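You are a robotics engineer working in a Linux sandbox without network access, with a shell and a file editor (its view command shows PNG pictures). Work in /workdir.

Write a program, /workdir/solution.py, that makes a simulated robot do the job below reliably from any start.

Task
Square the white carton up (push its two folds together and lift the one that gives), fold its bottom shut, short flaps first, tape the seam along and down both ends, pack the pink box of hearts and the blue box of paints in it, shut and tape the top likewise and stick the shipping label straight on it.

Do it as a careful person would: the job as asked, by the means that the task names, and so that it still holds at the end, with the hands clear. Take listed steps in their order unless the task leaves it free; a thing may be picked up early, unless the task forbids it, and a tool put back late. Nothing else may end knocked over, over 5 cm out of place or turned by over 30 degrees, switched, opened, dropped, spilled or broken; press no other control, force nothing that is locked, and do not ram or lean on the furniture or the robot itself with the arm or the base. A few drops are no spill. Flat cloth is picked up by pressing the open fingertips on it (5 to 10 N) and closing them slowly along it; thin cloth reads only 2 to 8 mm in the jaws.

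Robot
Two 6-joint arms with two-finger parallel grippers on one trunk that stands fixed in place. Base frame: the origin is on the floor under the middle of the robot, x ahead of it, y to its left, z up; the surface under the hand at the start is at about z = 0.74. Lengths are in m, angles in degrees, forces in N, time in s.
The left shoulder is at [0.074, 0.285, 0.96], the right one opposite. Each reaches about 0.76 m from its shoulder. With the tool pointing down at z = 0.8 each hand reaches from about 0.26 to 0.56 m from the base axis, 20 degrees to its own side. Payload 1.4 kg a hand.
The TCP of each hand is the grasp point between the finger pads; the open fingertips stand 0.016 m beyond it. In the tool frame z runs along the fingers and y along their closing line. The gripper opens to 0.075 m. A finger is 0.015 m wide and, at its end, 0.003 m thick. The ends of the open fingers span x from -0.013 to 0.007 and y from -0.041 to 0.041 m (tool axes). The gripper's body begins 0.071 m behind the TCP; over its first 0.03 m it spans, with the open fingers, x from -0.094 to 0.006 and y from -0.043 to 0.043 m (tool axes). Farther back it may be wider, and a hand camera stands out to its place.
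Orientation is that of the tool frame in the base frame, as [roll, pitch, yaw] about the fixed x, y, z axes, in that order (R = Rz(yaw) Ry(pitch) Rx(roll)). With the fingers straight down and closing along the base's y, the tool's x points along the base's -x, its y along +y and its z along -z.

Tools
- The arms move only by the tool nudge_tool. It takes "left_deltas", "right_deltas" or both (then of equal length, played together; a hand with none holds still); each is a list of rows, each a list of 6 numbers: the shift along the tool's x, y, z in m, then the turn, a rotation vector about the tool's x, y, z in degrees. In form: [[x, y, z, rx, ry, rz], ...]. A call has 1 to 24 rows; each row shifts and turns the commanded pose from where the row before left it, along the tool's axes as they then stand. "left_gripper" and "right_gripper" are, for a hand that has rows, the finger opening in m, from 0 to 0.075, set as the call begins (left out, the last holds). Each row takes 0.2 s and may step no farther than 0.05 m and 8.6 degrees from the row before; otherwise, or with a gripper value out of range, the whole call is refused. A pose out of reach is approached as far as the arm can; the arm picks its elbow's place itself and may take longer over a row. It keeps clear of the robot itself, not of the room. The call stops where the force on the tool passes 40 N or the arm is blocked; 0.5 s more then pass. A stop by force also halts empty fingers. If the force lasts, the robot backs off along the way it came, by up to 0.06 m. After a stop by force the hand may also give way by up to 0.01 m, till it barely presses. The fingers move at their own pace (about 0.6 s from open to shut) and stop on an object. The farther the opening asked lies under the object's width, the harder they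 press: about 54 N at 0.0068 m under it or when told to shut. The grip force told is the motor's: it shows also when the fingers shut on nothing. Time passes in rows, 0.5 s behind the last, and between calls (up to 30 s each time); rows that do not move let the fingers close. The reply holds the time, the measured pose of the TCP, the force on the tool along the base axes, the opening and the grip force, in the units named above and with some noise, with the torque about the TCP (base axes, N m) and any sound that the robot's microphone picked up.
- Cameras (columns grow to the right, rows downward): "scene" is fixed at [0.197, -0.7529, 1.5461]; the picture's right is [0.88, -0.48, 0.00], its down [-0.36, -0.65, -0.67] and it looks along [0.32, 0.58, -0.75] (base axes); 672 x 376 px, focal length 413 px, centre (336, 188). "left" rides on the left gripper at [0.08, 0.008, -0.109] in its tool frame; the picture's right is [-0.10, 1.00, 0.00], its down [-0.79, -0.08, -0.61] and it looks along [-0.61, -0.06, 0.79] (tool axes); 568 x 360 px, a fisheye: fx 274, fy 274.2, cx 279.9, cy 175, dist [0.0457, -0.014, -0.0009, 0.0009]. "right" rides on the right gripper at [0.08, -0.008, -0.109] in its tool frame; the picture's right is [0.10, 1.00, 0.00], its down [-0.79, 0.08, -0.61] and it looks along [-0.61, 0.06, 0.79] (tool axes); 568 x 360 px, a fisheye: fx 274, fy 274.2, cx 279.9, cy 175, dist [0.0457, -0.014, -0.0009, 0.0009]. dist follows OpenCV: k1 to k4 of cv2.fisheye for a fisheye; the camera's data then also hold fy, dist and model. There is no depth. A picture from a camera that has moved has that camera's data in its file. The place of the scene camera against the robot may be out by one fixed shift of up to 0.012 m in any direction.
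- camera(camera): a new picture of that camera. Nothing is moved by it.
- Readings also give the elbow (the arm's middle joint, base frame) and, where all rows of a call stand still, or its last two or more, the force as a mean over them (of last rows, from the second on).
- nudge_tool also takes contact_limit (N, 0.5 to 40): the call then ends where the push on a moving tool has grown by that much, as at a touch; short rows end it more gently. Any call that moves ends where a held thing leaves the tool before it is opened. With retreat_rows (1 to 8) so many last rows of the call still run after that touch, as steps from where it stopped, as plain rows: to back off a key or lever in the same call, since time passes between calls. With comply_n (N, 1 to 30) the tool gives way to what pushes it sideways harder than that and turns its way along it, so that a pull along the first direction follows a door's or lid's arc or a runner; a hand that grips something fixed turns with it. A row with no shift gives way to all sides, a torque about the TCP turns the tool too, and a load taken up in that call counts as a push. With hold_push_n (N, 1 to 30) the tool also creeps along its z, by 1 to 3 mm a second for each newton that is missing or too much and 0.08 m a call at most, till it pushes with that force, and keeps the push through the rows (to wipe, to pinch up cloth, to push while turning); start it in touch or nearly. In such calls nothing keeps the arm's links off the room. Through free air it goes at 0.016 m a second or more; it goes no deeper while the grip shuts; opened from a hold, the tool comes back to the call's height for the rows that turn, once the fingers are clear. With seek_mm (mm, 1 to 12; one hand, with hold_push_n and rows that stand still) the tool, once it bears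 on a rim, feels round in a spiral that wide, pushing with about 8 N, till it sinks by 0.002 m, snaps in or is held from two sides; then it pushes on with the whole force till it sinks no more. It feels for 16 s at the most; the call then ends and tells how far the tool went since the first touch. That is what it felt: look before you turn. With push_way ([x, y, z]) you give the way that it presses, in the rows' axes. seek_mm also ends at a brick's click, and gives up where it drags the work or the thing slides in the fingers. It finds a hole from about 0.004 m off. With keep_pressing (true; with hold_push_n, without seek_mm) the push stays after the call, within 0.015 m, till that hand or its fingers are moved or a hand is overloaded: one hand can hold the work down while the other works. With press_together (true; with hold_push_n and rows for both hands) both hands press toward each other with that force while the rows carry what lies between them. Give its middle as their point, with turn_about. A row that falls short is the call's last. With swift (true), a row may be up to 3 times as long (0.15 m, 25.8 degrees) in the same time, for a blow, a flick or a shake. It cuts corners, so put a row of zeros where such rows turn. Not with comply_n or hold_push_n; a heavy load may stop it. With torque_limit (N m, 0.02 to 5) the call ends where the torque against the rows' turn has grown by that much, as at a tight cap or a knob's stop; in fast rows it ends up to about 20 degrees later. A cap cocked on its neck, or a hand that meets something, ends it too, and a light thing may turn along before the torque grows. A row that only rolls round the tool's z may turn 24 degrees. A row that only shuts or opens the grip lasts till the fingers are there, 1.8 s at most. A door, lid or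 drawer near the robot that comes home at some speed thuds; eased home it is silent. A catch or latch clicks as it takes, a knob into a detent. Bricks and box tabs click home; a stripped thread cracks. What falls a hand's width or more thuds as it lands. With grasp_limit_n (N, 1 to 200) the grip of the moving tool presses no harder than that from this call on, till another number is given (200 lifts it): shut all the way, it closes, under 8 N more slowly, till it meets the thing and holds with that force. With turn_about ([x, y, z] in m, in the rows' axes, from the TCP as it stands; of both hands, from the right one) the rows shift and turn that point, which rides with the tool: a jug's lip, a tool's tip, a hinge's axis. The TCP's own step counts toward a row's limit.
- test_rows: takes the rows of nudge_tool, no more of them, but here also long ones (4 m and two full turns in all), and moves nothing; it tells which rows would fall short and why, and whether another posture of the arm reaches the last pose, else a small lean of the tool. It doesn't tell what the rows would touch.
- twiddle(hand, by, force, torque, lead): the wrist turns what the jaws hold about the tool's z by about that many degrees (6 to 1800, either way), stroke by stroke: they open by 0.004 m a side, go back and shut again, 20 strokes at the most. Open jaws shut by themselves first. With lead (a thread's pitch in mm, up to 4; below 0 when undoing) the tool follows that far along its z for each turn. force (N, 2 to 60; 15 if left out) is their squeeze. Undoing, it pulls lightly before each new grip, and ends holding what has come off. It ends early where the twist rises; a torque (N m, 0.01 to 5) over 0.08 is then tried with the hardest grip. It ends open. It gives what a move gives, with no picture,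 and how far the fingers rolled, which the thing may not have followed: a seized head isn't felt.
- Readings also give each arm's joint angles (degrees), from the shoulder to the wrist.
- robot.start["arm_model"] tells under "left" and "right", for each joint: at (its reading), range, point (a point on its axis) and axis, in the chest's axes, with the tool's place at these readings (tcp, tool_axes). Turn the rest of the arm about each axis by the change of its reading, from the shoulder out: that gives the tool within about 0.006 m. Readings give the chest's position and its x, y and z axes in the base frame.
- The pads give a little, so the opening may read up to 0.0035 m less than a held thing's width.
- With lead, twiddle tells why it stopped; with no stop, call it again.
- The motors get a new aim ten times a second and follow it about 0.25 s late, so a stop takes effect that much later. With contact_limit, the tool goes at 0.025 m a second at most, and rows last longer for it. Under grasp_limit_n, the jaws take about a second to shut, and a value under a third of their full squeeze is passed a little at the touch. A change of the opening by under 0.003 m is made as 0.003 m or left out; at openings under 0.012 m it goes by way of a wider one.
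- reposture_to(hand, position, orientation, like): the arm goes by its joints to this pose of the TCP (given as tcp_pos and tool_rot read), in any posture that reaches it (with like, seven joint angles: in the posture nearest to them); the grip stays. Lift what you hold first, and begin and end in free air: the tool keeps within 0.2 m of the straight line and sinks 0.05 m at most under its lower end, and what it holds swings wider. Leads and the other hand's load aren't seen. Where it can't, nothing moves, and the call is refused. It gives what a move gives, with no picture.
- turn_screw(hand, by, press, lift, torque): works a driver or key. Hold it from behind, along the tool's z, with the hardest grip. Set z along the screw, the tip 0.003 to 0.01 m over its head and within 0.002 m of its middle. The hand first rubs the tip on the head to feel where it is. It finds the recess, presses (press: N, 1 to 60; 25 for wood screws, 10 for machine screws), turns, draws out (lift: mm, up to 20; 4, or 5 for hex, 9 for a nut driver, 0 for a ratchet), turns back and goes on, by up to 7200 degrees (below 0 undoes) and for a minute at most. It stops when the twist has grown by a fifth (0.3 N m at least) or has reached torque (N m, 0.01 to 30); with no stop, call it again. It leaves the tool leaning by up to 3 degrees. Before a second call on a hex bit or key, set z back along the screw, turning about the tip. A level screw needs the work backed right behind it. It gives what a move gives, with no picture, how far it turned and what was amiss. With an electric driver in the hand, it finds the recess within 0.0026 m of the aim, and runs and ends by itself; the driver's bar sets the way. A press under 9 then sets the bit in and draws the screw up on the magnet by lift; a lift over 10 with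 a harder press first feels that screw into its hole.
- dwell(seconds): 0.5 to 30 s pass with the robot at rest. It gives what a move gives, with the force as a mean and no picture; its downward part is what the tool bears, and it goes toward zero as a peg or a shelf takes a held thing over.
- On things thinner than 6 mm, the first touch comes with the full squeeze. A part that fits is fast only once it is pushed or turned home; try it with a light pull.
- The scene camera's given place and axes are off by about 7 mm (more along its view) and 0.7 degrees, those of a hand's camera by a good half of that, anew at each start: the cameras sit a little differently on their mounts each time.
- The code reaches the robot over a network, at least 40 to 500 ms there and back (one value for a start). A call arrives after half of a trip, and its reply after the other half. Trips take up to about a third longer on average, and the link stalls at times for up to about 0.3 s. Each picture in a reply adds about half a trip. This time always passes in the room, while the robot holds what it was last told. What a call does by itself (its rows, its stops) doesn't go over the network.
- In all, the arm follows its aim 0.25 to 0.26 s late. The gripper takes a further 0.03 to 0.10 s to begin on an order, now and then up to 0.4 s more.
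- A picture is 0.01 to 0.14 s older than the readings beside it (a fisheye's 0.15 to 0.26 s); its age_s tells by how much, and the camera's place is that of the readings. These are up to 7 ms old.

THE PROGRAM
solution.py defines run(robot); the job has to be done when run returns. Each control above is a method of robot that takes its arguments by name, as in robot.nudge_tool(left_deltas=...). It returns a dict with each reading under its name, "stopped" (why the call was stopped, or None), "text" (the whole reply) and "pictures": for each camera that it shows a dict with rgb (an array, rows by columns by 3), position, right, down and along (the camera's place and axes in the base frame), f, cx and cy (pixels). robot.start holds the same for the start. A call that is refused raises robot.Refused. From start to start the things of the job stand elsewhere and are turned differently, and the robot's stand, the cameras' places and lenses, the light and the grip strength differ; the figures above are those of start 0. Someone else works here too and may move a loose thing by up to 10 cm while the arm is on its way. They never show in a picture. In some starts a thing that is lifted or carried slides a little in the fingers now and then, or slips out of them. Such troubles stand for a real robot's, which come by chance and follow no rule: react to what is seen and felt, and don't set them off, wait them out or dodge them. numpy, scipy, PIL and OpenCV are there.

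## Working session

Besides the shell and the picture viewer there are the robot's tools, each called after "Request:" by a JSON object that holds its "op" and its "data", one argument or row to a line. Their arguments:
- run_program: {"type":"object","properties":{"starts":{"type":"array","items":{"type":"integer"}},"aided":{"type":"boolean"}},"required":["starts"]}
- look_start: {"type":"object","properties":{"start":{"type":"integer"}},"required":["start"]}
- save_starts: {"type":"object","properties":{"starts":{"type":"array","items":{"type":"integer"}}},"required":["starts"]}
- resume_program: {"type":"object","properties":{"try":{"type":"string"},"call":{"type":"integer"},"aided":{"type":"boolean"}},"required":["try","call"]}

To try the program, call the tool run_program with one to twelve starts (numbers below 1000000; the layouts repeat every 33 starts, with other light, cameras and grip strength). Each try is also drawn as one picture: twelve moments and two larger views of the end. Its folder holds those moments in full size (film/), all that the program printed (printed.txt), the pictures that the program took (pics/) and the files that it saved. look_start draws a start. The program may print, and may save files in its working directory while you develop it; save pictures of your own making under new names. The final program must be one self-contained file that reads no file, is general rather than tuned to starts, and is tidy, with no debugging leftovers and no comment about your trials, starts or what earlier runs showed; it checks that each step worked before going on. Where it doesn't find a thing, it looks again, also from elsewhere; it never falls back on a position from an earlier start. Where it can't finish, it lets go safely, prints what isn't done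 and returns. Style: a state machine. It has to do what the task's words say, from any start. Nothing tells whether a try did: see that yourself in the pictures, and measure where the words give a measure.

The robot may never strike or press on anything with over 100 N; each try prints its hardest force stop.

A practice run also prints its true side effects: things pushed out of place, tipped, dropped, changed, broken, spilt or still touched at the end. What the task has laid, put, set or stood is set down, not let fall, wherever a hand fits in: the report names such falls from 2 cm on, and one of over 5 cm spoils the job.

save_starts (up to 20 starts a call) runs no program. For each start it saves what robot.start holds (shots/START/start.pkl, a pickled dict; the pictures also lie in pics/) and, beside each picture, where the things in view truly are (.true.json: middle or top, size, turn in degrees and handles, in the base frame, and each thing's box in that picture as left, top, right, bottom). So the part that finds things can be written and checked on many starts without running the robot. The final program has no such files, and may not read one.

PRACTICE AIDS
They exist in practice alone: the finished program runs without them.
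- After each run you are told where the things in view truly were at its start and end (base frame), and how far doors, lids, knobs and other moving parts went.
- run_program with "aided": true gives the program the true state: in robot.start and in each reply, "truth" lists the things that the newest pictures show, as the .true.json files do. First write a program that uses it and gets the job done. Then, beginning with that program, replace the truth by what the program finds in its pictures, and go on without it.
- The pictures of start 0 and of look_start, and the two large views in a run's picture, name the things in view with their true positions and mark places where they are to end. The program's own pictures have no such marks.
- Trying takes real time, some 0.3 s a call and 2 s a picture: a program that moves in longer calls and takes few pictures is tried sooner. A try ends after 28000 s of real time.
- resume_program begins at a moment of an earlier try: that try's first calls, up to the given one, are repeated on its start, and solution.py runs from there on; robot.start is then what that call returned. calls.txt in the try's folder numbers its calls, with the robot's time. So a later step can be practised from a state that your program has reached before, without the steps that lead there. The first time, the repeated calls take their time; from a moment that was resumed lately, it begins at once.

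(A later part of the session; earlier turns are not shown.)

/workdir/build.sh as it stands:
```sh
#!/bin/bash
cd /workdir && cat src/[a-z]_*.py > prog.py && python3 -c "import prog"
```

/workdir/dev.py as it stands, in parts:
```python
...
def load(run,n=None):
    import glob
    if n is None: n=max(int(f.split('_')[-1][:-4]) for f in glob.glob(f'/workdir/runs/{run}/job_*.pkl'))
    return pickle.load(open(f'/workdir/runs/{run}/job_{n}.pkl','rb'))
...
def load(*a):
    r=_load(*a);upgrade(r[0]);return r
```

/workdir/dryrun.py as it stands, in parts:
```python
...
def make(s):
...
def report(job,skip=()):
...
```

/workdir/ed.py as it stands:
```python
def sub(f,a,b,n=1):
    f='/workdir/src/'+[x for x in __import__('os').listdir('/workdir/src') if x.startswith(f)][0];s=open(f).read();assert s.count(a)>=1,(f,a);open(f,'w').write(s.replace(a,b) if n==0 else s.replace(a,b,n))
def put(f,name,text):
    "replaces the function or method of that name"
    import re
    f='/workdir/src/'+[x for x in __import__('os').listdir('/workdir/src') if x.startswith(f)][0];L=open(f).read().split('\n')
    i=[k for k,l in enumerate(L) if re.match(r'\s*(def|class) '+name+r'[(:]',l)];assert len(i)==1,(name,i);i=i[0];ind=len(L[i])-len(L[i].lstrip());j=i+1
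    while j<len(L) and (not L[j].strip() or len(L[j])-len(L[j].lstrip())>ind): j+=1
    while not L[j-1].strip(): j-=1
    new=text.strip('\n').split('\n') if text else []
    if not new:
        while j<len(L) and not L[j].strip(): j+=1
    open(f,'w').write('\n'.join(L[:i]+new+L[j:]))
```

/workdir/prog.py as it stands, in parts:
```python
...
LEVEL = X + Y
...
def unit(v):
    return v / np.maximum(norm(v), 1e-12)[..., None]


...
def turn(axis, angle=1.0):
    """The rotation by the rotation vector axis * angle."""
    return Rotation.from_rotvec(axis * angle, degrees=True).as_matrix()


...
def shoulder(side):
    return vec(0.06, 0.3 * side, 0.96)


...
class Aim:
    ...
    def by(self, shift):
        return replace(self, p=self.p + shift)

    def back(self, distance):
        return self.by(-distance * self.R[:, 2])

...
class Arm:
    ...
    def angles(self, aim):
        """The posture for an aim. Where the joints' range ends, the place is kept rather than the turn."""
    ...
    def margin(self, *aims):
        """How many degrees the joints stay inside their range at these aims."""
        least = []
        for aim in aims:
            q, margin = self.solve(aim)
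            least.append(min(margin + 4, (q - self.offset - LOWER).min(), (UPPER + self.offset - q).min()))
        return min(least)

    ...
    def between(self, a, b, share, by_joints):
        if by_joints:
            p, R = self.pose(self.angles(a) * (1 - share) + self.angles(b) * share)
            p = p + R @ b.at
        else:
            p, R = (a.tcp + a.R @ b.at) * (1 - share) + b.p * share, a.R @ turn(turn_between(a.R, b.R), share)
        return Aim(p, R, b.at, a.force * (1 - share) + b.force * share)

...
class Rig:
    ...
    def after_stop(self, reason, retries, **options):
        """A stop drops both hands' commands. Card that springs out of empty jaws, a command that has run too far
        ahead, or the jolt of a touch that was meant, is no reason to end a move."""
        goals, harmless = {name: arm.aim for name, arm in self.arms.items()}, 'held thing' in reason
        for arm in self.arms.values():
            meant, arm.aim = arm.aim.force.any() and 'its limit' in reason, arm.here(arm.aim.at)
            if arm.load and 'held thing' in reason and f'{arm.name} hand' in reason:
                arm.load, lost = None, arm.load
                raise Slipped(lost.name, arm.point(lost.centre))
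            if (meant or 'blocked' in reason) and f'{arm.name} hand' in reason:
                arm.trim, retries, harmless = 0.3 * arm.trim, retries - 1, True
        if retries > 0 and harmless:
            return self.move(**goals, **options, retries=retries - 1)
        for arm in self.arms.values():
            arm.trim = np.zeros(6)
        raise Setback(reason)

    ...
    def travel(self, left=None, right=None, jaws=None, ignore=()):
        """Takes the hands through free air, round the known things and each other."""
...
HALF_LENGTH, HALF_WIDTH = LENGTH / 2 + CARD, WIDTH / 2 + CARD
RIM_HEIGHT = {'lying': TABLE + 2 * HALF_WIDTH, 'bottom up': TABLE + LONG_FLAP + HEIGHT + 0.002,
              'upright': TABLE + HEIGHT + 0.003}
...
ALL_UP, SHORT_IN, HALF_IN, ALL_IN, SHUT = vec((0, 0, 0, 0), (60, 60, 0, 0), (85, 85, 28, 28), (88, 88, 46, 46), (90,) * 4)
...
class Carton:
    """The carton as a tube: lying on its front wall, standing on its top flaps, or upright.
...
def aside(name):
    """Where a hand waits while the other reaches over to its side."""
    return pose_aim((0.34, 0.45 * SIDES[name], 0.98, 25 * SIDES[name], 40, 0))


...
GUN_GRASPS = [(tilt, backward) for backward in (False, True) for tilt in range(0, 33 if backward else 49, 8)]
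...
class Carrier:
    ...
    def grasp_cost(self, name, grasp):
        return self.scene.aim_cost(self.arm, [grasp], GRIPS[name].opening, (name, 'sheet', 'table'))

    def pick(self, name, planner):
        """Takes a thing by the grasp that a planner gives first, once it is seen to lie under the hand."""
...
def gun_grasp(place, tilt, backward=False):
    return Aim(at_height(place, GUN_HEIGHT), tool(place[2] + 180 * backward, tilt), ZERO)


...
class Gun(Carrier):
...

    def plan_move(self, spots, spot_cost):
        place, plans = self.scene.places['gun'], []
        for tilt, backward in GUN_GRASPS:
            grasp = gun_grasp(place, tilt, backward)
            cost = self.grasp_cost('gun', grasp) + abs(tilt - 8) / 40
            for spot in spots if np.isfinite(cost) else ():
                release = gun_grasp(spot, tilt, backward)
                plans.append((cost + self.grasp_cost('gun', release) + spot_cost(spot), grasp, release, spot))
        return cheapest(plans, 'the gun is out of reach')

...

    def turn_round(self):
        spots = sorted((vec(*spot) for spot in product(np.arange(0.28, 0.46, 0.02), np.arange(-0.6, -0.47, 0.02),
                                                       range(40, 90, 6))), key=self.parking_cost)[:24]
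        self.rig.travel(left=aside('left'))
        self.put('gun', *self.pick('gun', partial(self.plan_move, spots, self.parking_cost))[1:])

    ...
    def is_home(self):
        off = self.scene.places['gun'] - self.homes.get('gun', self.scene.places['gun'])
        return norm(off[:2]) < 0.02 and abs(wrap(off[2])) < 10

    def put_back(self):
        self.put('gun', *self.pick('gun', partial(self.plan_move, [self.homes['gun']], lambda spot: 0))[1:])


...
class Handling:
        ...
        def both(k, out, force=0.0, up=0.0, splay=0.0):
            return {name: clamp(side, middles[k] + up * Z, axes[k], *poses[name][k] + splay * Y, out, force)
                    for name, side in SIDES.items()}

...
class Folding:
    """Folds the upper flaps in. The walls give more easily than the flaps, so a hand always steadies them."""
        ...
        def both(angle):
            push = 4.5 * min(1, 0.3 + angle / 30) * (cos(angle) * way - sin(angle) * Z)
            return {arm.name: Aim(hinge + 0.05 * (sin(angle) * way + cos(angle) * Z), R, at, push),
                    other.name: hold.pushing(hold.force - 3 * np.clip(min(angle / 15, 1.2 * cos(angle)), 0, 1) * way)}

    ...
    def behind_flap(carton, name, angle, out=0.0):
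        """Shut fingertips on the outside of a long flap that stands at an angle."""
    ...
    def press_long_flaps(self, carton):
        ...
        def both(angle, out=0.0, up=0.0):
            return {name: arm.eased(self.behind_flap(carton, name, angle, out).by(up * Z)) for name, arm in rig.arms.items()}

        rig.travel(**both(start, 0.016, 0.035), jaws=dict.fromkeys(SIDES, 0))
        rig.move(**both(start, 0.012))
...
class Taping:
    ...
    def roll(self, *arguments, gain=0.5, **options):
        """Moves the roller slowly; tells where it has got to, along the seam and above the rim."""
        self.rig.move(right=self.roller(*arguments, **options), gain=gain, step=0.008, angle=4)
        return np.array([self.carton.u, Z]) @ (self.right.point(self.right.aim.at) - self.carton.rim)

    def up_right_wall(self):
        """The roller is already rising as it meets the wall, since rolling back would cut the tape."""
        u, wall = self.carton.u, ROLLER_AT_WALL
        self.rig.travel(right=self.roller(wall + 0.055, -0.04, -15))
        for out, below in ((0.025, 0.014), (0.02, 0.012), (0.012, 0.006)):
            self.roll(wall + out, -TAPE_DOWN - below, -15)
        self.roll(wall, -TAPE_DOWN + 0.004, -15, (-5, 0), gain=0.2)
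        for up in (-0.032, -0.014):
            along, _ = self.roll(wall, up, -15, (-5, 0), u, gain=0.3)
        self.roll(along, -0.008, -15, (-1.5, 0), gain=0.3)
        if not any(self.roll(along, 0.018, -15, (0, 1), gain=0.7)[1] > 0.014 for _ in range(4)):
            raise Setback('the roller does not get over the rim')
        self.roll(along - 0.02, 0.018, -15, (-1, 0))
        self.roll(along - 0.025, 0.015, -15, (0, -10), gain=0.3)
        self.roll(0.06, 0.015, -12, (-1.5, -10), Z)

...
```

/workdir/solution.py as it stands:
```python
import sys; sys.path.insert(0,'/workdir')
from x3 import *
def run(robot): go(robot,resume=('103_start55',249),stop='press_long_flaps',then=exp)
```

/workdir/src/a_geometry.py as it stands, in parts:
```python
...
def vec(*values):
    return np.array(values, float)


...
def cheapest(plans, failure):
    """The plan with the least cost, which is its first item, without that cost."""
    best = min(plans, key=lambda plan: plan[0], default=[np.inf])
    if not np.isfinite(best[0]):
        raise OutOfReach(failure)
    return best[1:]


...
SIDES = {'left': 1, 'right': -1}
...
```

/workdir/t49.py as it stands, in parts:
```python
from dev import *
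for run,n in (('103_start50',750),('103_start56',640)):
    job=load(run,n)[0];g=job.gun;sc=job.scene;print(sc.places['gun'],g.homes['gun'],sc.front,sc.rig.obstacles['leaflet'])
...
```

```bash
cd /workdir && cat src/g_scene.py; cat dev.py
```

```text
# ---------------------------------------------------------------- what is where

# Poses (x, y, z, bearing, tilt, roll) of the left and right hand from which the table is first looked over.
SURVEY = [((0.36, 0.23, 0.90, -80, 5, -90), (0.31, -0.19, 0.90, -60, 30, -65)),
          ((0.44, -0.05, 0.95, -5, 35, 45), (0.36, -0.46, 0.90, -35, 10, -45)),
          ((0.42, 0.24, 0.91, 35, 40, 90), (0.45, -0.10, 1.00, 70, 35, 35)),
          ((0.50, 0.25, 0.98, -20, 20, 40), (0.47, -0.43, 0.93, 35, 30, 100)),
          ((0.34, 0.37, 0.88, -55, 5, -65), (0.48, -0.20, 0.94, -10, 15, 45)),
          ((0.49, 0.19, 0.94, -50, 40, -60), (0.47, -0.44, 0.94, -65, 30, 25)),
          ((0.28, 0.11, 0.92, -60, 30, -70), (0.48, -0.16, 0.90, 20, 35, 95)),
          ((0.44, 0.20, 0.99, 35, 30, -30), (0.45, -0.51, 0.92, -60, 20, 20)),
          ((0.47, 0.23, 0.91, 35, 5, -35), (0.44, -0.59, 0.95, -30, 25, 55))]


def pose_aim(pose):
    return Aim(vec(*pose[:3]), tool(*pose[3:]))


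def rest(name):
    """Where a hand waits, out of the way of the other."""
    return pose_aim((0.36, 0.34 * SIDES[name], 0.95, 0, 15, 0))


def aside(name):
    """Where a hand waits while the other reaches over to its side."""
    return pose_aim((0.34, 0.45 * SIDES[name], 0.98, 25 * SIDES[name], 40, 0))


class Scene:
    """Where the things were last seen, and the ways to look for them."""

    def __init__(self, rig):
        self.rig = rig
        self.places = {}
        self.carton = self.carton_to_be = self.fallen_gun = None
        self.packed = []
        self.front = self.left_end = None
        self.surveyed = False

    def note(self, name, place):
        self.places[name] = place
        self.rig.obstacles[name] = block_at(place, *ROOM[name])

    def note_carton(self, carton):
        self.carton = carton
        self.rig.obstacles['carton'] = bounding(carton.shape(carton.state), carton.state[2])

    def flatten(self):
        """Takes the carton for a flat sheet again."""
        self.carton = None
        self.forget('carton')
        self.find('sheet', self.rig.arms.values())

    def forget(self, name):
        self.rig.obstacles.pop(name, None)

    def take_stock(self):
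        """Looks for what a setback may have left elsewhere: the carton, and things that have left a hand unseen."""
        arms, gun_lost = list(self.rig.arms.values()), 'gun' not in self.rig.obstacles or self.fallen_gun is not None
        if gun_lost:
            self.rig.obstacles['unknown'] = Block(vec(0.6, 0, TABLE), vec(0.9, 2, 0.32))
        if self.carton is None:
            self.find('sheet', arms)
        else:
            views, middle = [self.rig.look('scene')], self.carton.rim - 0.04 * Z
            for arm in arms:
                views = self.look_again(arm, middle, views)
            cartons = [each for carton in (self.carton, self.carton_to_be) if carton for each in carton.variants()]
            self.measure(cartons, (0.02, 0.02, 8, 10, *[0.1 if self.carton.stance == 'lying' else 10] * 4), arms, views)
        if gun_lost:
            self.find_fallen_gun()
        for name in set(BOXES) - set(self.rig.obstacles) - set(self.packed):
            if not self.in_carton(name, self.rig.left):
                self.find(name, [self.rig.left])

    def find_fallen_gun(self):
        """Looks down on the table round the gun's last place, then at the gun from several sides."""
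        rig, views = self.rig, [self.rig.look('scene')]
        last = vec(0.5, np.clip(self.places['gun'][1], -0.4, 0.1), TABLE)
        for arm in rig.arms.values():
            views = self.look_again(arm, last + 0.12 * arm.side * Y, [], -Z) + views
        for attempt in range(6):
            guess = self.guess_fallen_gun(views)
            if attempt and self.note_fallen_gun(views, guess):
                return self.forget('unknown')
            middle = fallen_gun_shape(GUN_FACES, guess).mean((0, 1))
            views = self.look_again(rig.left if middle[1] > (-0.3 if attempt % 2 else 0) else rig.right, middle, views)
        raise Setback('the gun was not found')

    def guess_fallen_gun(self, views):
        """Roughly how the gun lies, on the table or on the carton."""
        for name in set(BOXES) & set(self.rig.obstacles):
            views = [view.behind(box_shape(BOXES[name][0] + 0.012)(self.places[name])) for view in views]
        beside = [view.behind(self.carton.shape(self.carton.state)) for view in views]
        return max(search_fallen_gun(beside, [(0.46, -0.42, 0), (0.46, 0.14, 0)], 0.3, GUN_RESTS),
                   search_fallen_gun(views, [self.carton.rim - TABLE * Z], 0.14, GUN_RESTS[:2]), key=lambda each: each[0])[1]

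    def note_fallen_gun(self, views, guess):
        """Whether the gun's outline fits near a guess. Unless it lies flat on the table, its state is kept."""
        faces = self.carton.shape(self.carton.state)
        found = refit_fallen_gun([view.behind(faces, gun_pose(guess)[0]) for view in views], guess)
        if found.support < WELL_SEEN or found.doubt[:2].max() > 0.003:
            return False
        p, R = gun_pose(found.state)
        self.note('gun', found.state[[0, 1, 3]])
        self.fallen_gun = None if R[2, 2] > cos(12) and found.state[2] < 0.012 else found.state
        if self.fallen_gun is not None:
            self.rig.obstacles['gun'] = bounding(p + GUN_HULL @ R.T, found.state[3])
        return True

    def room(self, points, ignore=()):
        """How far points are from the robot's body and from the things on the table."""
        blocks = [block for name, block in self.rig.obstacles.items() if name not in ('table', *ignore)]
        return np.min([block.distance(points) for block in blocks + ROBOT_BODY], 0)

    def depth_of_work(self, size, y, best):
        """How far ahead a footprint lies clear of the feeder, as near to the best depth as may be."""
        def cost(x):
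            room = self.room(posed(outline(size), vec(x, y, -90)), ('sheet', 'carton', 'gun', *BOXES)).min()
            return abs(x - best) + 5 * max(0.012 - room, 0)

        return min(np.arange(0.34, 0.48, 0.005), key=cost)

    def sheet_goal(self):
        return vec(self.depth_of_work(vec(0.46, SHEET[1]), -0.02, max(0.43, self.front + 0.11)), -0.075, -90)

    def aim_cost(self, arm, aims, gap, ignore):
        """How badly aims suit an arm, by its joints' range and by the things that it comes near."""
        margin = arm.margin(*aims, aims[0].by(0.06 * Z))
        if margin < 3:
            return np.inf
        room = self.rig.room(arm.spheres(np.array([arm.angles(aim) for aim in aims]), gap), ignore).min()
        return max(12 - margin, 0) / 10 + 200 * max(0.008 - room, 0)

    def survey(self):
        rig, views = self.rig, []
        rig.obstacles['unknown'] = Block(vec(0.6, 0, TABLE), vec(0.9, 2, 0.18))
        for k, poses in enumerate(SURVEY):
            rig.travel(*map(pose_aim, poses))
            views += [rig.look(camera) for camera in [*SIDES] + ['scene'] * (k % 4 == 0)]
        rig.balance(views)
        marks = calibrate(rig, views)
        self.front, self.left_end = find_table(views)
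        for name in FINDERS:
            self.find(name, rig.arms.values(), views=views)
        self.forget('unknown')
        rig.obstacles['leaflet'] = find_leaflet(marks, [rig.obstacles[name] for name in FINDERS])
        self.surveyed = True

    def pictures(self, point):
        return [self.rig.look(camera) for camera in ['scene'] + [name for name, arm in self.rig.arms.items()
                                                                 if arm.faces(point)]]

    def look_again(self, arm, point, views, way=None):
        self.rig.travel(**{arm.name: self.rig.vantage(arm, point, views, way)}, jaws={arm.name: OPEN})
        return views + [self.rig.look(arm.name)]

    def past_carton(self, views, place):
        """The views without what the carton hides of the table round a place."""
        if self.carton is None or place is None:
            return views
        return [view.behind(self.carton.shape(self.carton.state), at_height(place, TABLE)) for view in views]

    def find(self, name, free=(), views=None, doubt=0.0015):
        """Finds a loose thing, first near where it was. Free hands go to look from elsewhere if need be."""
        last, free = self.places.get(name), list(free)
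        views = views or self.pictures(at_height(last, TABLE))

        def allowed(points, reach):
            inside = anywhere(points) if last is None else near(last, reach)(points)
            return inside & ~near(self.places['gun'], 0.14)(points) if name in BOXES else inside

        for attempt in range(5):
            found = FINDERS[name](self.past_carton(views, last), partial(allowed, reach=0.13 + 0.1 * attempt), last)
            if found.support > WELL_SEEN and found.doubt[:2].max() < doubt:
                self.note(name, found.state)
                return found.state
            if not free:
                break
            centre = found.state if last is None or attempt % 2 else last
            views = self.look_again(free[attempt % len(free)], at_height(centre, TABLE), views)
        if name in GRIPS:
            self.forget(name)
        raise Setback(f'the {name} was not found')

    def approach(self, name, hover, tolerance, free):
        """Brings the hands near a thing by a function that plans for its noted place, till it is seen to lie there.

        Gives the plan, and the place that it was made for.
        """
        confirmed = False
        for _ in range(4):
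            plan, place = hover(), self.places[name]
            if confirmed:
                return plan, place
            aims = [arm.aim for arm in free]
            shift = self.find(name, free, doubt=max(0.4 * tolerance, 0.0015)) - place
            confirmed = norm(shift[:2]) < tolerance and abs(wrap(shift[2], 180)) < 500 * tolerance
            if confirmed and all(arm.aim is aim for arm, aim in zip(free, aims)):
                return plan, place
        raise Setback(f'the {name} does not keep still')

    def measure(self, cartons, spread, free, views=None):
        """Fits the carton to new pictures, starting from the ways it may be, then from guesses round those."""
        middle, spread = cartons[0].rim - 0.04 * Z, vec(*spread)
        views, guesses = views or self.pictures(middle), cartons

        def fitted(carton, shift=0.0):
            found = fit(carton.shape, carton.state + shift, spread, views, 'card')
            return found.support, found.doubt[:2].max(), replace(carton, state=found.state)

        for attempt in range(4):
            fits = sorted(map(fitted, guesses), key=lambda each: -each[0])
            for k, noise in enumerate(self.rig.random.normal(size=(6 + 8 * attempt, len(spread)))):
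                if max(each[0] for each in fits) < PLAINLY_SEEN:
                    fits.append(fitted(fits[k % min(3, len(guesses))][2] if len(cartons) > 1 else cartons[0],
                                       (1.5 + attempt) * noise * spread))
            support, doubt, carton = max(fits, key=lambda each: each[0])
            if support > WELL_SEEN and doubt < 0.0012:
                self.note_carton(carton)
                self.carton_to_be = None
                return carton
            views, guesses = self.look_again(free[attempt % len(free)], middle, views), [carton] + cartons
        raise Setback('the carton is not as expected')

    def in_carton(self, name, arm):
        """Whether a box's colour shows inside the open carton; it is then noted as packed."""
        carton, views = self.carton, []
        if carton is None or carton.stance != 'upright':
            return False
        points = np.array([carton.at(along, across, -0.05) for along in np.arange(-0.095, 0.1, 0.003)
                           for across in np.arange(-0.066, 0.07, 0.003)])
        for attempt in range(3):
            view = self.look_again(arm, carton.rim, views, -Z)[-1] if attempt or not arm.faces(carton.rim) \
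                else self.rig.look(arm.name)
            rays = points - view.position
            seen = view.shows(points) & (meets(carton.shape(carton.state), view.position, unit(rays)) > norm(rays))
            coloured = view.sample(likeness(view, BOXES[name][1]), view.project(points[seen])) > 0.5
            if coloured.sum() > 40:
                self.packed.append(name)
                return True
            views.append(view)
        return False

    def views_of_ends(self, views):
        """More pictures that show the carton's top and both its end walls."""
        views = views + [self.rig.look('scene')]
        for arm in self.rig.arms.values():
            outward = -arm.side * self.carton.u
            points = self.carton.strip(HALF_LENGTH * outward, HALF_LENGTH * outward - 0.07 * Z)
            for _ in range(3):
                views = self.look_again(arm, points.mean((0, 1)), views, unit(-outward - 0.7 * Z))
                if views[-1].shows(points).mean() > 0.97:
                    break
        return views
"dev harness: logs, pickles the job at each state, resumes"
import prog,pickle,sys,os,traceback
from prog import *
np.set_printoptions(precision=3,suppress=True,linewidth=200)
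S=dict(n=0,truth={},job=None,fresh={},t=0)
def log(*a):
    with open('log.txt','a') as f: print(*a,file=f)
def brief(T):
    o=[]
    for n,t in T.items():
        if 'now' in t and n.startswith('white'):
            w=n.split()
            if len(w)>4 and abs(t['now'])<1.5: continue
            if len(w)==4 and w[2]!='back': continue
            o.append(w[2][0].upper()+(w[3][0] if len(w)>4 else 'W')+'=%.0f'%t['now'])
    s=' '.join(sorted(o,key=lambda a:(a[1],a[0])))
    if 'white carton' in T: t=T['white carton'];s+=" |%d %d %d"%tuple(round(x*1e3) for x in t['centre'])+f" y{t['yaw']:.0f} t{t['tilt']}"
    if 'label' in S.get('state','') and 'shipping label' in T: t=T['shipping label'];s=s[s.find('|'):]+" L%d %d %d"%tuple(round(x*1e3) for x in t['centre'])+f" y{t['yaw']:.0f} t{t['tilt']} z{t['foot_top_z']}"
    return s
def push(a):
    "force at the aim point, from the joints' deflection"
    rd=inverse(a.side,*a.reading)[0];tau=STIFFNESS*(inverse(a.side,*a.command)[0]-rd-a.friction*a.sense)-a.work_torque(a.q,None)
    Jp=jacobian(a.side,a.q,a.point(a.aim.at))[:3];w=1/np.array([0.4,1.0,1.2,0.15,0.1,0.1])
    return np.linalg.lstsq(Jp.T*w[:,None],tau*w,rcond=None)[0]
def where():
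    fr=[f for f in traceback.extract_stack() if f.filename.endswith(('prog.py','solution.py')) and f.name not in('call','send','move','travel','grip','look','work','enter','run','after_stop','<lambda>','<listcomp>')]
    return '/'.join(f.name for f in fr[-2:])+':%d'%fr[-1].lineno if fr else ''
class Robot:
    def __init__(s,r): s.r=r;s.start=r.start;s.Refused=r.Refused;s.see(r.start)
    def see(s,reply):
        if 'truth' in reply:
            S['fresh']={t['name']:t for t in reply['truth']};S['truth'].update(S['fresh'])
    def __getattr__(s,name):
        def f(**k):
            try: reply=getattr(s.r,name)(**k)
            except s.r.Refused as e: log('REFUSED',e);raise
            S['n']+=1;s.see(reply);S['t']=reply.get('time_s',S['t']);S['hands']=[h for h in SIDES if h+'_deltas' in k]
            if name=='camera': log(f"#{S['n']} pic {k['camera']} {where()}")
            return reply
        return f
_call=Rig.call;_send=Rig.send
def call(rig,control,**k):
    reply=_call(rig,control,**k);S['reply']=reply
    S.setdefault('odd',[]).extend(l[:150] for l in reply['text'].split('\n') if not l.startswith(('left_','right_','time_s','chest','left joints','right joints','stops so')))
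    return reply
def dropping(rig,poses,jaws,**k):
    "practice: lets the gun go in the n-th free carrying move"
    a=rig.right
    if S.get('drop') is not None and 'right' in poses and a.load and a.load.name=='gun' and any(f.name in('travel','cut') for f in traceback.extract_stack()) and len(poses['right'])>9:
        S['drop']-=len(poses['right'])-3
        if S['drop']<0:
            n=len(poses['right'])-3+S['drop']+1;S['drop']=None
            _send(rig,{h:w[:n] for h,w in poses.items()},jaws,**k);_send(rig,{'right':[a.command]*2},{'right':0.04});_send(rig,{'right':[a.command]*3},{'right':0});log('   DROPPED at',a.p)
            return 'stopped in row 1 (right hand): the held thing left the tool'
    return _send(rig,poses,jaws,**k)
def send(rig,poses,jaws,**k):
    r=dropping(rig,poses,jaws,**k);o=[]
    for h in poses:
        a=rig.arms[h];A=a.aim;c=poses[h][-1];d=norm(c[0]-a.reading[0])
        lag=f" L{d*1e3:.0f}/{np.abs(inverse(a.side,*c)[0]-inverse(a.side,*a.reading)[0]).max():.0f}" if d>0.04 else ''
        if norm(a.point(A.at)-A.p)>0.02 and not A.force.any(): lag+=f" q{inverse(a.side,*a.reading)[0].round().astype(int).tolist()} c{inverse(a.side,*c)[0].round().astype(int).tolist()} T{np.round(S['reply'][h+'_contact_force']).astype(int).tolist()}"
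        o.append(f"{h[0]} e{((a.point(A.at)-A.p)*1000).round().astype(int).tolist()} {norm(turn_between(A.R,a.R)):.0f}d F{push(a).round().astype(int).tolist()} R{norm(np.array(S['reply'][h+'_contact_force'])):.0f} g{a.gap*1e3:.0f}{lag}".replace(', ',' '))
    for h in poses:
        a=rig.arms[h];k={'gun':'red tape gun','pink box':'pink box of hearts','blue box':'blue box of paints'}.get(a.load and a.load.name)
        if k in S['fresh']:
            t=S['fresh'][k];f=lambda p:((np.array(p)-a.p)@a.R*1e3).round().astype(int).tolist()
            o.append(('H%s'%f(t['centre'])+('%s'%f(t['handles'][0]) if t.get('handles') else '')).replace(', ',' '))
    odd=S.pop('odd',[])
    A=list(rig.arms.values());cm=[arm_spheres(a.side,inverse(a.side,*(poses[a.name][-1] if a.name in poses else a.command))[0],hand_spheres(a.gap)) for a in A];ms=[arm_spheres(a.side,inverse(a.side,*a.reading)[0],hand_spheres(a.gap)) for a in A]
    G=[sphere_gap(a,b)*1e3 for a,b in((ms[0],ms[1]),(ms[0],cm[1]),(cm[0],ms[1]),(cm[0],cm[1]))]
    if min(G)<35: o.append('G%.0f/%.0f/%.0f/%.0f'%tuple(G))
    log(f"#{S['n']} {S['t']:.0f}s {where()}",' '.join(o),brief(S['fresh']),*(['>>',odd] if odd else []))
    for k,cams in S.get('snap',{}).items():
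        if k in where() and 'look' not in where() and not any(f.name=='travel' for f in traceback.extract_stack()):
            for cam in cams: rig.look(cam)
    return r
Rig.call=call;Rig.send=send
_look=Rig.look
def look(rig,camera):
    v=_look(rig,camera);v.n=S['n'];v.truth=dict(S['fresh'])
    c=copy(v);c.rgb=cv2.imencode('.png',v.rgb)[1];c.free=cv2.imencode('.png',v.free)[1]
    with open('views.pkl','ab') as f: pickle.dump(c,f)
    return v
Rig.look=look
def views(run):
    out=[]
    with open(f'/workdir/runs/{run}/views.pkl','rb') as f:
        while True:
            try: v=pickle.load(f)
            except EOFError: return out
            v.rgb=cv2.imdecode(v.rgb,-1);v.free=cv2.imdecode(v.free,-1);out.append(v)
def save(job,state):
    r=job.rig.robot;job.rig.robot=None
    pickle.dump((job,state,S['truth']),open(f"job_{S['n']}.pkl",'wb'));job.rig.robot=r
def load(run,n=None):
    import glob
    if n is None: n=max(int(f.split('_')[-1][:-4]) for f in glob.glob(f'/workdir/runs/{run}/job_*.pkl'))
    return pickle.load(open(f'/workdir/runs/{run}/job_{n}.pkl','rb'))
class Halt(BaseException): pass
def halt(): raise Halt
def go(robot,resume=None,stop=None,state=None,then=None,cls=None,most=9,snap={},drop=None):
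    S['snap']=snap;S['drop']=drop and int(np.random.default_rng(int(abs(robot.start['right_tcp_pos'][1]*1e4+robot.start['left_tcp_pos'][0]*1e4))).integers(*drop))
    cls=cls or Job;r=Robot(robot)
    if resume:
        job,st,T=load(*resume);job.__class__=cls;job.rig.robot=r;S['n']=resume[1];S['truth']={**T,**S['truth']};state=state or st
    else: job=cls(r)
    pass
    S['job']=job;_enter=cls.enter
    def enter(self,st):
        S['state']=st;save(self,st);msg=f"== #{S['n']} {S['t']:.0f}s {st}";log(msg)
        if st==stop: raise Halt
        try: return _enter(self,st)
        except TROUBLES as e: log('!! SETBACK',type(e).__name__,e,[(f.name,f.lineno) for f in traceback.extract_tb(e.__traceback__)[2:]]);S['bad']=S.get('bad',0)+1;(S['bad']>most) and (save(self,None),halt());raise
    cls.enter=enter
    try: job.work(state or 'survey');save(job,None)
    except Halt: pass
    except Exception: log(traceback.format_exc());print(traceback.format_exc()[-120:]);save(job,None);return
    if then: then(job);save(job,None)
_fit=prog.fit
def fit(shape,guess,spread,views,colour,*a,**k):
    f=_fit(shape,guess,spread,views,colour,*a,**k)
    if S['job']: log(f"   fit {colour} {''.join(v.camera[0] for v in views)[:6]} s{f.support:.2f}",(f.state*np.r_[1e3,1e3,np.ones(len(f.state)-2)]).round(0).astype(int).tolist(),'+-',(f.doubt*np.r_[1e3,1e3,np.ones(len(f.state)-2)]).round(1).tolist()[:4])
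    return f
prog.fit=fit

_planned=Taping.planned.__func__
def planned(cls,scene):
    t=_planned(cls,scene);log(f"   leeway {t.leeway():.2f} slant {t.slant:.0f} pitch {t.pitch:.0f} hold",(t.hold.p-scene.carton.rim).round(3),t.hold.R[:,2].round(2));return t
Taping.planned=classmethod(planned)
def upgrade(job):
    job.rig.__dict__.setdefault('gains',{});job.visits=Counter();job.failures=Counter()
    if isinstance(job.scene.__dict__.setdefault('fallen_gun',None),tuple): job.scene.fallen_gun=None;job.scene.forget('gun')
    for a in job.rig.arms.values(): a.__dict__.setdefault('squeeze',0)
    for c in (job.boxes,job.gun): c.arm.__dict__.setdefault('way_back',getattr(c,'taken',None))
_load=load
def load(*a):
    r=_load(*a);upgrade(r[0]);return r
```

```bash
cd /workdir && cat > t51.py <<'E'
from dryrun import *
job=make(22);rig=job.rig
for x in (0.445,0.463,0.48):
  for stance in ('bottom up','upright'):
    c=Carton(stance,np.r_[x,0.35*(x-0.45)-0.06,-86.5,90,HALF_IN])
    o=[]
    for name,arm in rig.arms.items():
        B=lambda a,out=0:Folding.behind_flap(c,name,a,out)
        for lab,aim in (('old app',B(15,0.016).by(0.035*Z)),('new app',B(15,0.016).back(0.045)),('start',B(15,0.012)),('30',B(30)),('45',B(45,0.012)),('old ret',B(45,0.05)),('new ret',B(45,0.02).back(0.04))):
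            for least in (6,12):
                axis=np.cross(unit((aim.p-shoulder(arm.side))*LEVEL),Z)
                for lean in range(0,45,2):
                    a=replace(aim,R=turn(axis,lean)@aim.R)
                    if arm.margin(a)>least: break
                o.append(f"{lab if least==6 else ''} {lean}/{arm.angles(a)[2]:.0f}")
        print(x,stance,name,*o);o=[]
E
python3 t51.py; ./lg 249 262 103_start55 | grep -v "fit "
```

```text
0.445 bottom up left old app 0/92  0/92 new app 0/99  0/99 start 0/98  0/98 30 0/93  0/93 45 0/93  0/93 old ret 0/94  0/94 new ret 0/93  0/93
0.445 bottom up right old app 2/33  6/48 new app 4/43  6/49 start 0/46  0/46 30 0/62  0/62 45 0/64  0/64 old ret 0/38  2/45 new ret 0/51  2/56
0.445 upright left old app 0/104  0/104 new app 0/111  0/111 start 0/108  0/108 30 0/103  0/103 45 0/103  0/103 old ret 0/106  0/106 new ret 0/105  0/105
0.445 upright right old app 0/53  0/53 new app 0/54  0/54 start 0/63  0/63 30 0/76  0/76 45 0/77  0/77 old ret 0/60  0/60 new ret 0/69  0/69
0.463 bottom up left old app 0/88  0/88 new app 0/95  0/95 start 0/95  0/95 30 0/89  0/89 45 0/89  0/89 old ret 0/91  0/91 new ret 0/89  0/89
0.463 bottom up right old app 6/31  10/47 new app 6/34  10/48 start 2/38  4/45 30 0/52  0/52 45 0/54  0/54 old ret 4/36  6/44 new ret 2/44  4/50
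0.463 upright left old app 0/101  0/101 new app 0/107  0/107 start 0/105  0/105 30 0/100  0/100 45 0/99  0/99 old ret 0/102  0/102 new ret 0/101  0/101
0.463 upright right old app 0/40  2/46 new app 0/41  2/48 start 0/53  0/53 30 0/67  0/67 45 0/69  0/69 old ret 0/48  0/48 new ret 0/60  0/60
0.48 bottom up left old app 0/85  0/85 new app 0/91  0/91 start 0/91  0/91 30 0/85  0/85 45 0/85  0/85 old ret 0/87  0/87 new ret 0/85  0/85
0.48 bottom up right old app 10/32  14/47 new app 10/34  14/48 start 6/37  8/44 30 0/40  2/46 45 0/42  2/48 old ret 8/36  10/44 new ret 4/37  6/44
0.48 upright left old app 0/97  0/97 new app 0/103  0/103 start 0/101  0/101 30 0/96  0/96 45 0/95  0/95 old ret 0/99  0/99 new ret 0/97  0/97
0.48 upright right old app 2/29  6/46 new app 2/32  6/47 start 0/39  2/46 30 0/58  0/58 45 0/60  0/60 old ret 0/32  4/47 new ret 0/50  0/50
== #249 437s close_carton
== #249 437s press_long_flaps
#250 press_long_flaps:2388 l e[-3 -1 -8] 1d F[-1 3 3] R4 g0 BW=90 Bb=22 Fb=27 Lb=84 Rb=83 |391 -52 861 y-81 t90
#251 press_long_flaps:2388 r e[31 5 0] 6d F[-4 -2 2] R6 g0 BW=90 Bb=22 Fb=27 Lb=84 Rb=83 |391 -52 861 y-81 t90
#252 press_long_flaps:2389 l e[-5 -2 -8] 1d F[-1 3 4] R2 g0 r e[6 -3 -30] 4d F[0 0 3] R6 g0 BW=90 Bb=26 Fb=26 Lb=83 Rb=83 |384 -51 861 y-82 t90
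#253 press_long_flaps:2391 l e[-5 0 -1] 1d F[2 3 1] R6 g0 r e[4 -1 12] 2d F[-2 0 0] R9 g0 G37/30/39/25 BW=90 Bb=27 Fb=27 Lb=83 Rb=83 |395 -50 861 y-84 t90
#254 press_long_flaps:2391 l e[-6 -6 1] 2d F[3 5 0] R6 g0 r e[0 5 6] 2d F[-3 -2 -2] R9 g0 G37/23/36/30 BW=90 Bb=57 Fb=47 Lb=87 Rb=88 |395 -50 861 y-84 t90
#255 press_long_flaps:2391 l e[-2 -9 9] 3d F[2 4 -4] R9 g0 L56/5 r e[-11 0 -2] 2d F[0 -1 -2] R8 g0 G29/34/56/63 BW=92 Bb=72 Fb=58 Lb=88 Rb=89 Bt=5 |401 -44 861 y-85 t90
#256 press_long_flaps:2391 l e[-2 -17 24] 5d F[1 5 -7] R13 g0 L79/6 r e[-3 10 14] 3d F[2 -2 -5] R11 g0 L41/5 G33/50/72/91 BW=92 Bb=71 Fb=59 Lb=88 Rb=89 Bt=8 Ft=-4 |406 -43 861
#257 press_long_flaps:2392 l e[1 -1 -4] 1d F[-1 3 2] R4 g0 r e[31 6 6] 7d F[-4 -2 1] R7 g0 BW=91 Bb=34 Fb=31 Lb=86 Rb=86 |446 -74 861 y-71 t90
#262 look_again:1567 l e[-2 -4 -1] 1d F[-1 4 2] R3 g75 BW=91 Bb=32 Fb=31 Lb=86 Rb=86 |458 -84 861 y-66 t90
```

```bash
cd /workdir && cat > /tmp/e.py <<'E'
import sys; sys.path.insert(0,'/workdir')
from ed import *
put('b','eased','''
    def eased(self, aim, margin=6):
        """The aim leant away from the shoulder just as far as the arm's reach needs."""
        axis = np.cross(unit((aim.p - shoulder(self.side)) * LEVEL), Z)
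        return max((replace(aim, R=turn(axis, lean) @ aim.R) for lean in range(0, 45, 2)),
                   key=lambda each: min(self.margin(each), margin))
''')
sub('j','''            return {name: arm.eased(self.behind_flap(carton, name, angle, out).by(up * Z)) for name, arm in rig.arms.items()}

        rig.travel(**both(start, 0.016, 0.035), jaws=dict.fromkeys(SIDES, 0))''','''            return {name: arm.eased(self.behind_flap(carton, name, angle, out).by(up * Z), 14)
                    for name, arm in rig.arms.items()}

        rig.travel(**both(start, 0.016, 0.035), jaws=dict.fromkeys(SIDES, 0))''')
sub('j',"self.roll(along - 0.025, 0.015, -15, (0, -10), gain=0.3)","self.roll(along - 0.025, 0.015, -15, (0, -8), gain=0.3)")
sub('b',"""                arm.trim, retries, harmless = 0.3 * arm.trim, retries - 1, True
""","""                goals[arm.name] = replace(goals[arm.name], force=0.8 * goals[arm.name].force)
                arm.trim, retries, harmless = 0.3 * arm.trim, retries - 1, True
""")
put('h','turn_round','''
    def parking_spots(self):
        spots = product(np.arange(0.28, 0.46, 0.02), np.arange(-0.6, -0.47, 0.02), range(40, 90, 6))
        return sorted(vec(*spots), key=self.parking_cost)[:24]

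    def turn_round(self):
        self.rig.travel(left=aside('left'))
        self.move_to(self.parking_spots(), self.parking_cost)
''')
put('h','put_back','''
    def homing_cost(self, spot):
        return min(sum(self.grasp_cost('gun', gun_grasp(place, *how)) for place in (spot, self.homes['gun']))
                   for how in GUN_GRASPS)

    def put_back(self):
        """Where no one grasp suits both the gun's place and its home, takes it to a spot between."""
        try:
            self.move_to([self.homes['gun']], lambda spot: 0)
        except OutOfReach:
            self.move_to(self.parking_spots(), self.homing_cost)
''')
put('h','plan_move','''
    def plan_move(self, spots, spot_costs):
        place, plans = self.scene.places['gun'], []
        for tilt, backward in GUN_GRASPS:
            grasp = gun_grasp(place, tilt, backward)
            cost = self.grasp_cost('gun', grasp) + abs(tilt - 8) / 40
            for spot, spot_cost in zip(spots, spot_costs) if np.isfinite(cost) else ():
                release = gun_grasp(spot, tilt, backward)
                plans.append((cost + self.grasp_cost('gun', release) + spot_cost, grasp, release, spot))
        return cheapest(plans, 'the gun is out of reach')

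    def move_to(self, spots, spot_cost):
        self.put('gun', *self.pick('gun', partial(self.plan_move, spots, list(map(spot_cost, spots))))[1:])
''')
E
python3 /tmp/e.py && ./build.sh && grep -n "def vec" -A3 src/a_geometry.py && cat > t52.py <<'E'
from dryrun import *
import dev
for run in ('103_start50','103_start56'):
    job,st,T=dev.load(run);job.rig.__class__=Dry;job.rig.log=[];sc=job.scene
    sc.find=lambda n,*a,**k: sc.places[n]
    print(run,st,sc.places['gun'],job.gun.homes,job.right.load)
    for _ in range(3):
        t=time.time()
        if job.gun.is_home(): break
        job.gun.put_back();print(sc.places['gun'],time.time()-t)
    print(report(job))
E
python3 t52.py; rm -f log.txt
```

```text
38:def vec(*values):
39-    return np.array(values, float)
40-
41-
103_start50 None [ 0.39  -0.604 61.442] {'gun': array([ 0.587, -0.525, 31.66 ])} None
[ 0.42 -0.52 58.  ] 0.6510007381439209
[ 0.587 -0.525 31.66 ] 2.2052392959594727
margin 11 r put:1770 | gun -47 r seize:1751 | table 9 r let_go:1762 J3 {'put r': (38, 40)}
103_start56 None [ 0.484 -0.554 61.944] {'gun': array([ 0.482, -0.686, 14.147])} None
[ 0.44 -0.54 64.  ] 0.6305210590362549
[ 0.482 -0.686 14.147] 2.1311404705047607
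margin 8 r seize:1751 | gun -47 r seize:1752 | table 9 r let_go:1762 J3 {'put r': (39, 40)}
```

```bash
cd /workdir; ls runs | tail -30; ls runs/103_start60 runs/103_start60/film | head -60
```

```text
098_start43
099_start46
100_start46
101_start48
101_start49
101_start51
101_start52
101_start53
101_start54
101_start55
101_start56
101_start57
101_start58
101_start59
101_start68
102_start46
103_start50
103_start52
103_start55
103_start56
103_start58
103_start59
103_start60
103_start61
103_start62
103_start63
103_start64
103_start65
104_start55
105_start55
runs/103_start60:
calls.txt
film
film.png
job_0.pkl
job_125.pkl
job_143.pkl
job_163.pkl
job_181.pkl
job_203.pkl
job_221.pkl
job_233.pkl
job_251.pkl
job_270.pkl
job_30.pkl
job_318.pkl
job_332.pkl
job_351.pkl
job_360.pkl
job_379.pkl
job_435.pkl
job_447.pkl
job_462.pkl
job_485.pkl
job_508.pkl
job_52.pkl
job_527.pkl
job_531.pkl
job_548.pkl
job_570.pkl
job_588.pkl
job_599.pkl
job_617.pkl
job_662.pkl
job_677.pkl
job_696.pkl
job_70.pkl
job_704.pkl
job_709.pkl
job_729.pkl
job_746.pkl
job_762.pkl
job_764.pkl
job_782.pkl
job_785.pkl
job_84.pkl
job_97.pkl
log.txt
pics
printed.txt
solution.py
views.pkl

runs/103_start60/film:
00_0s.png
01_93s.png
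02_210s.png
03_403s.png
04_575s.png
05_736s.png
```

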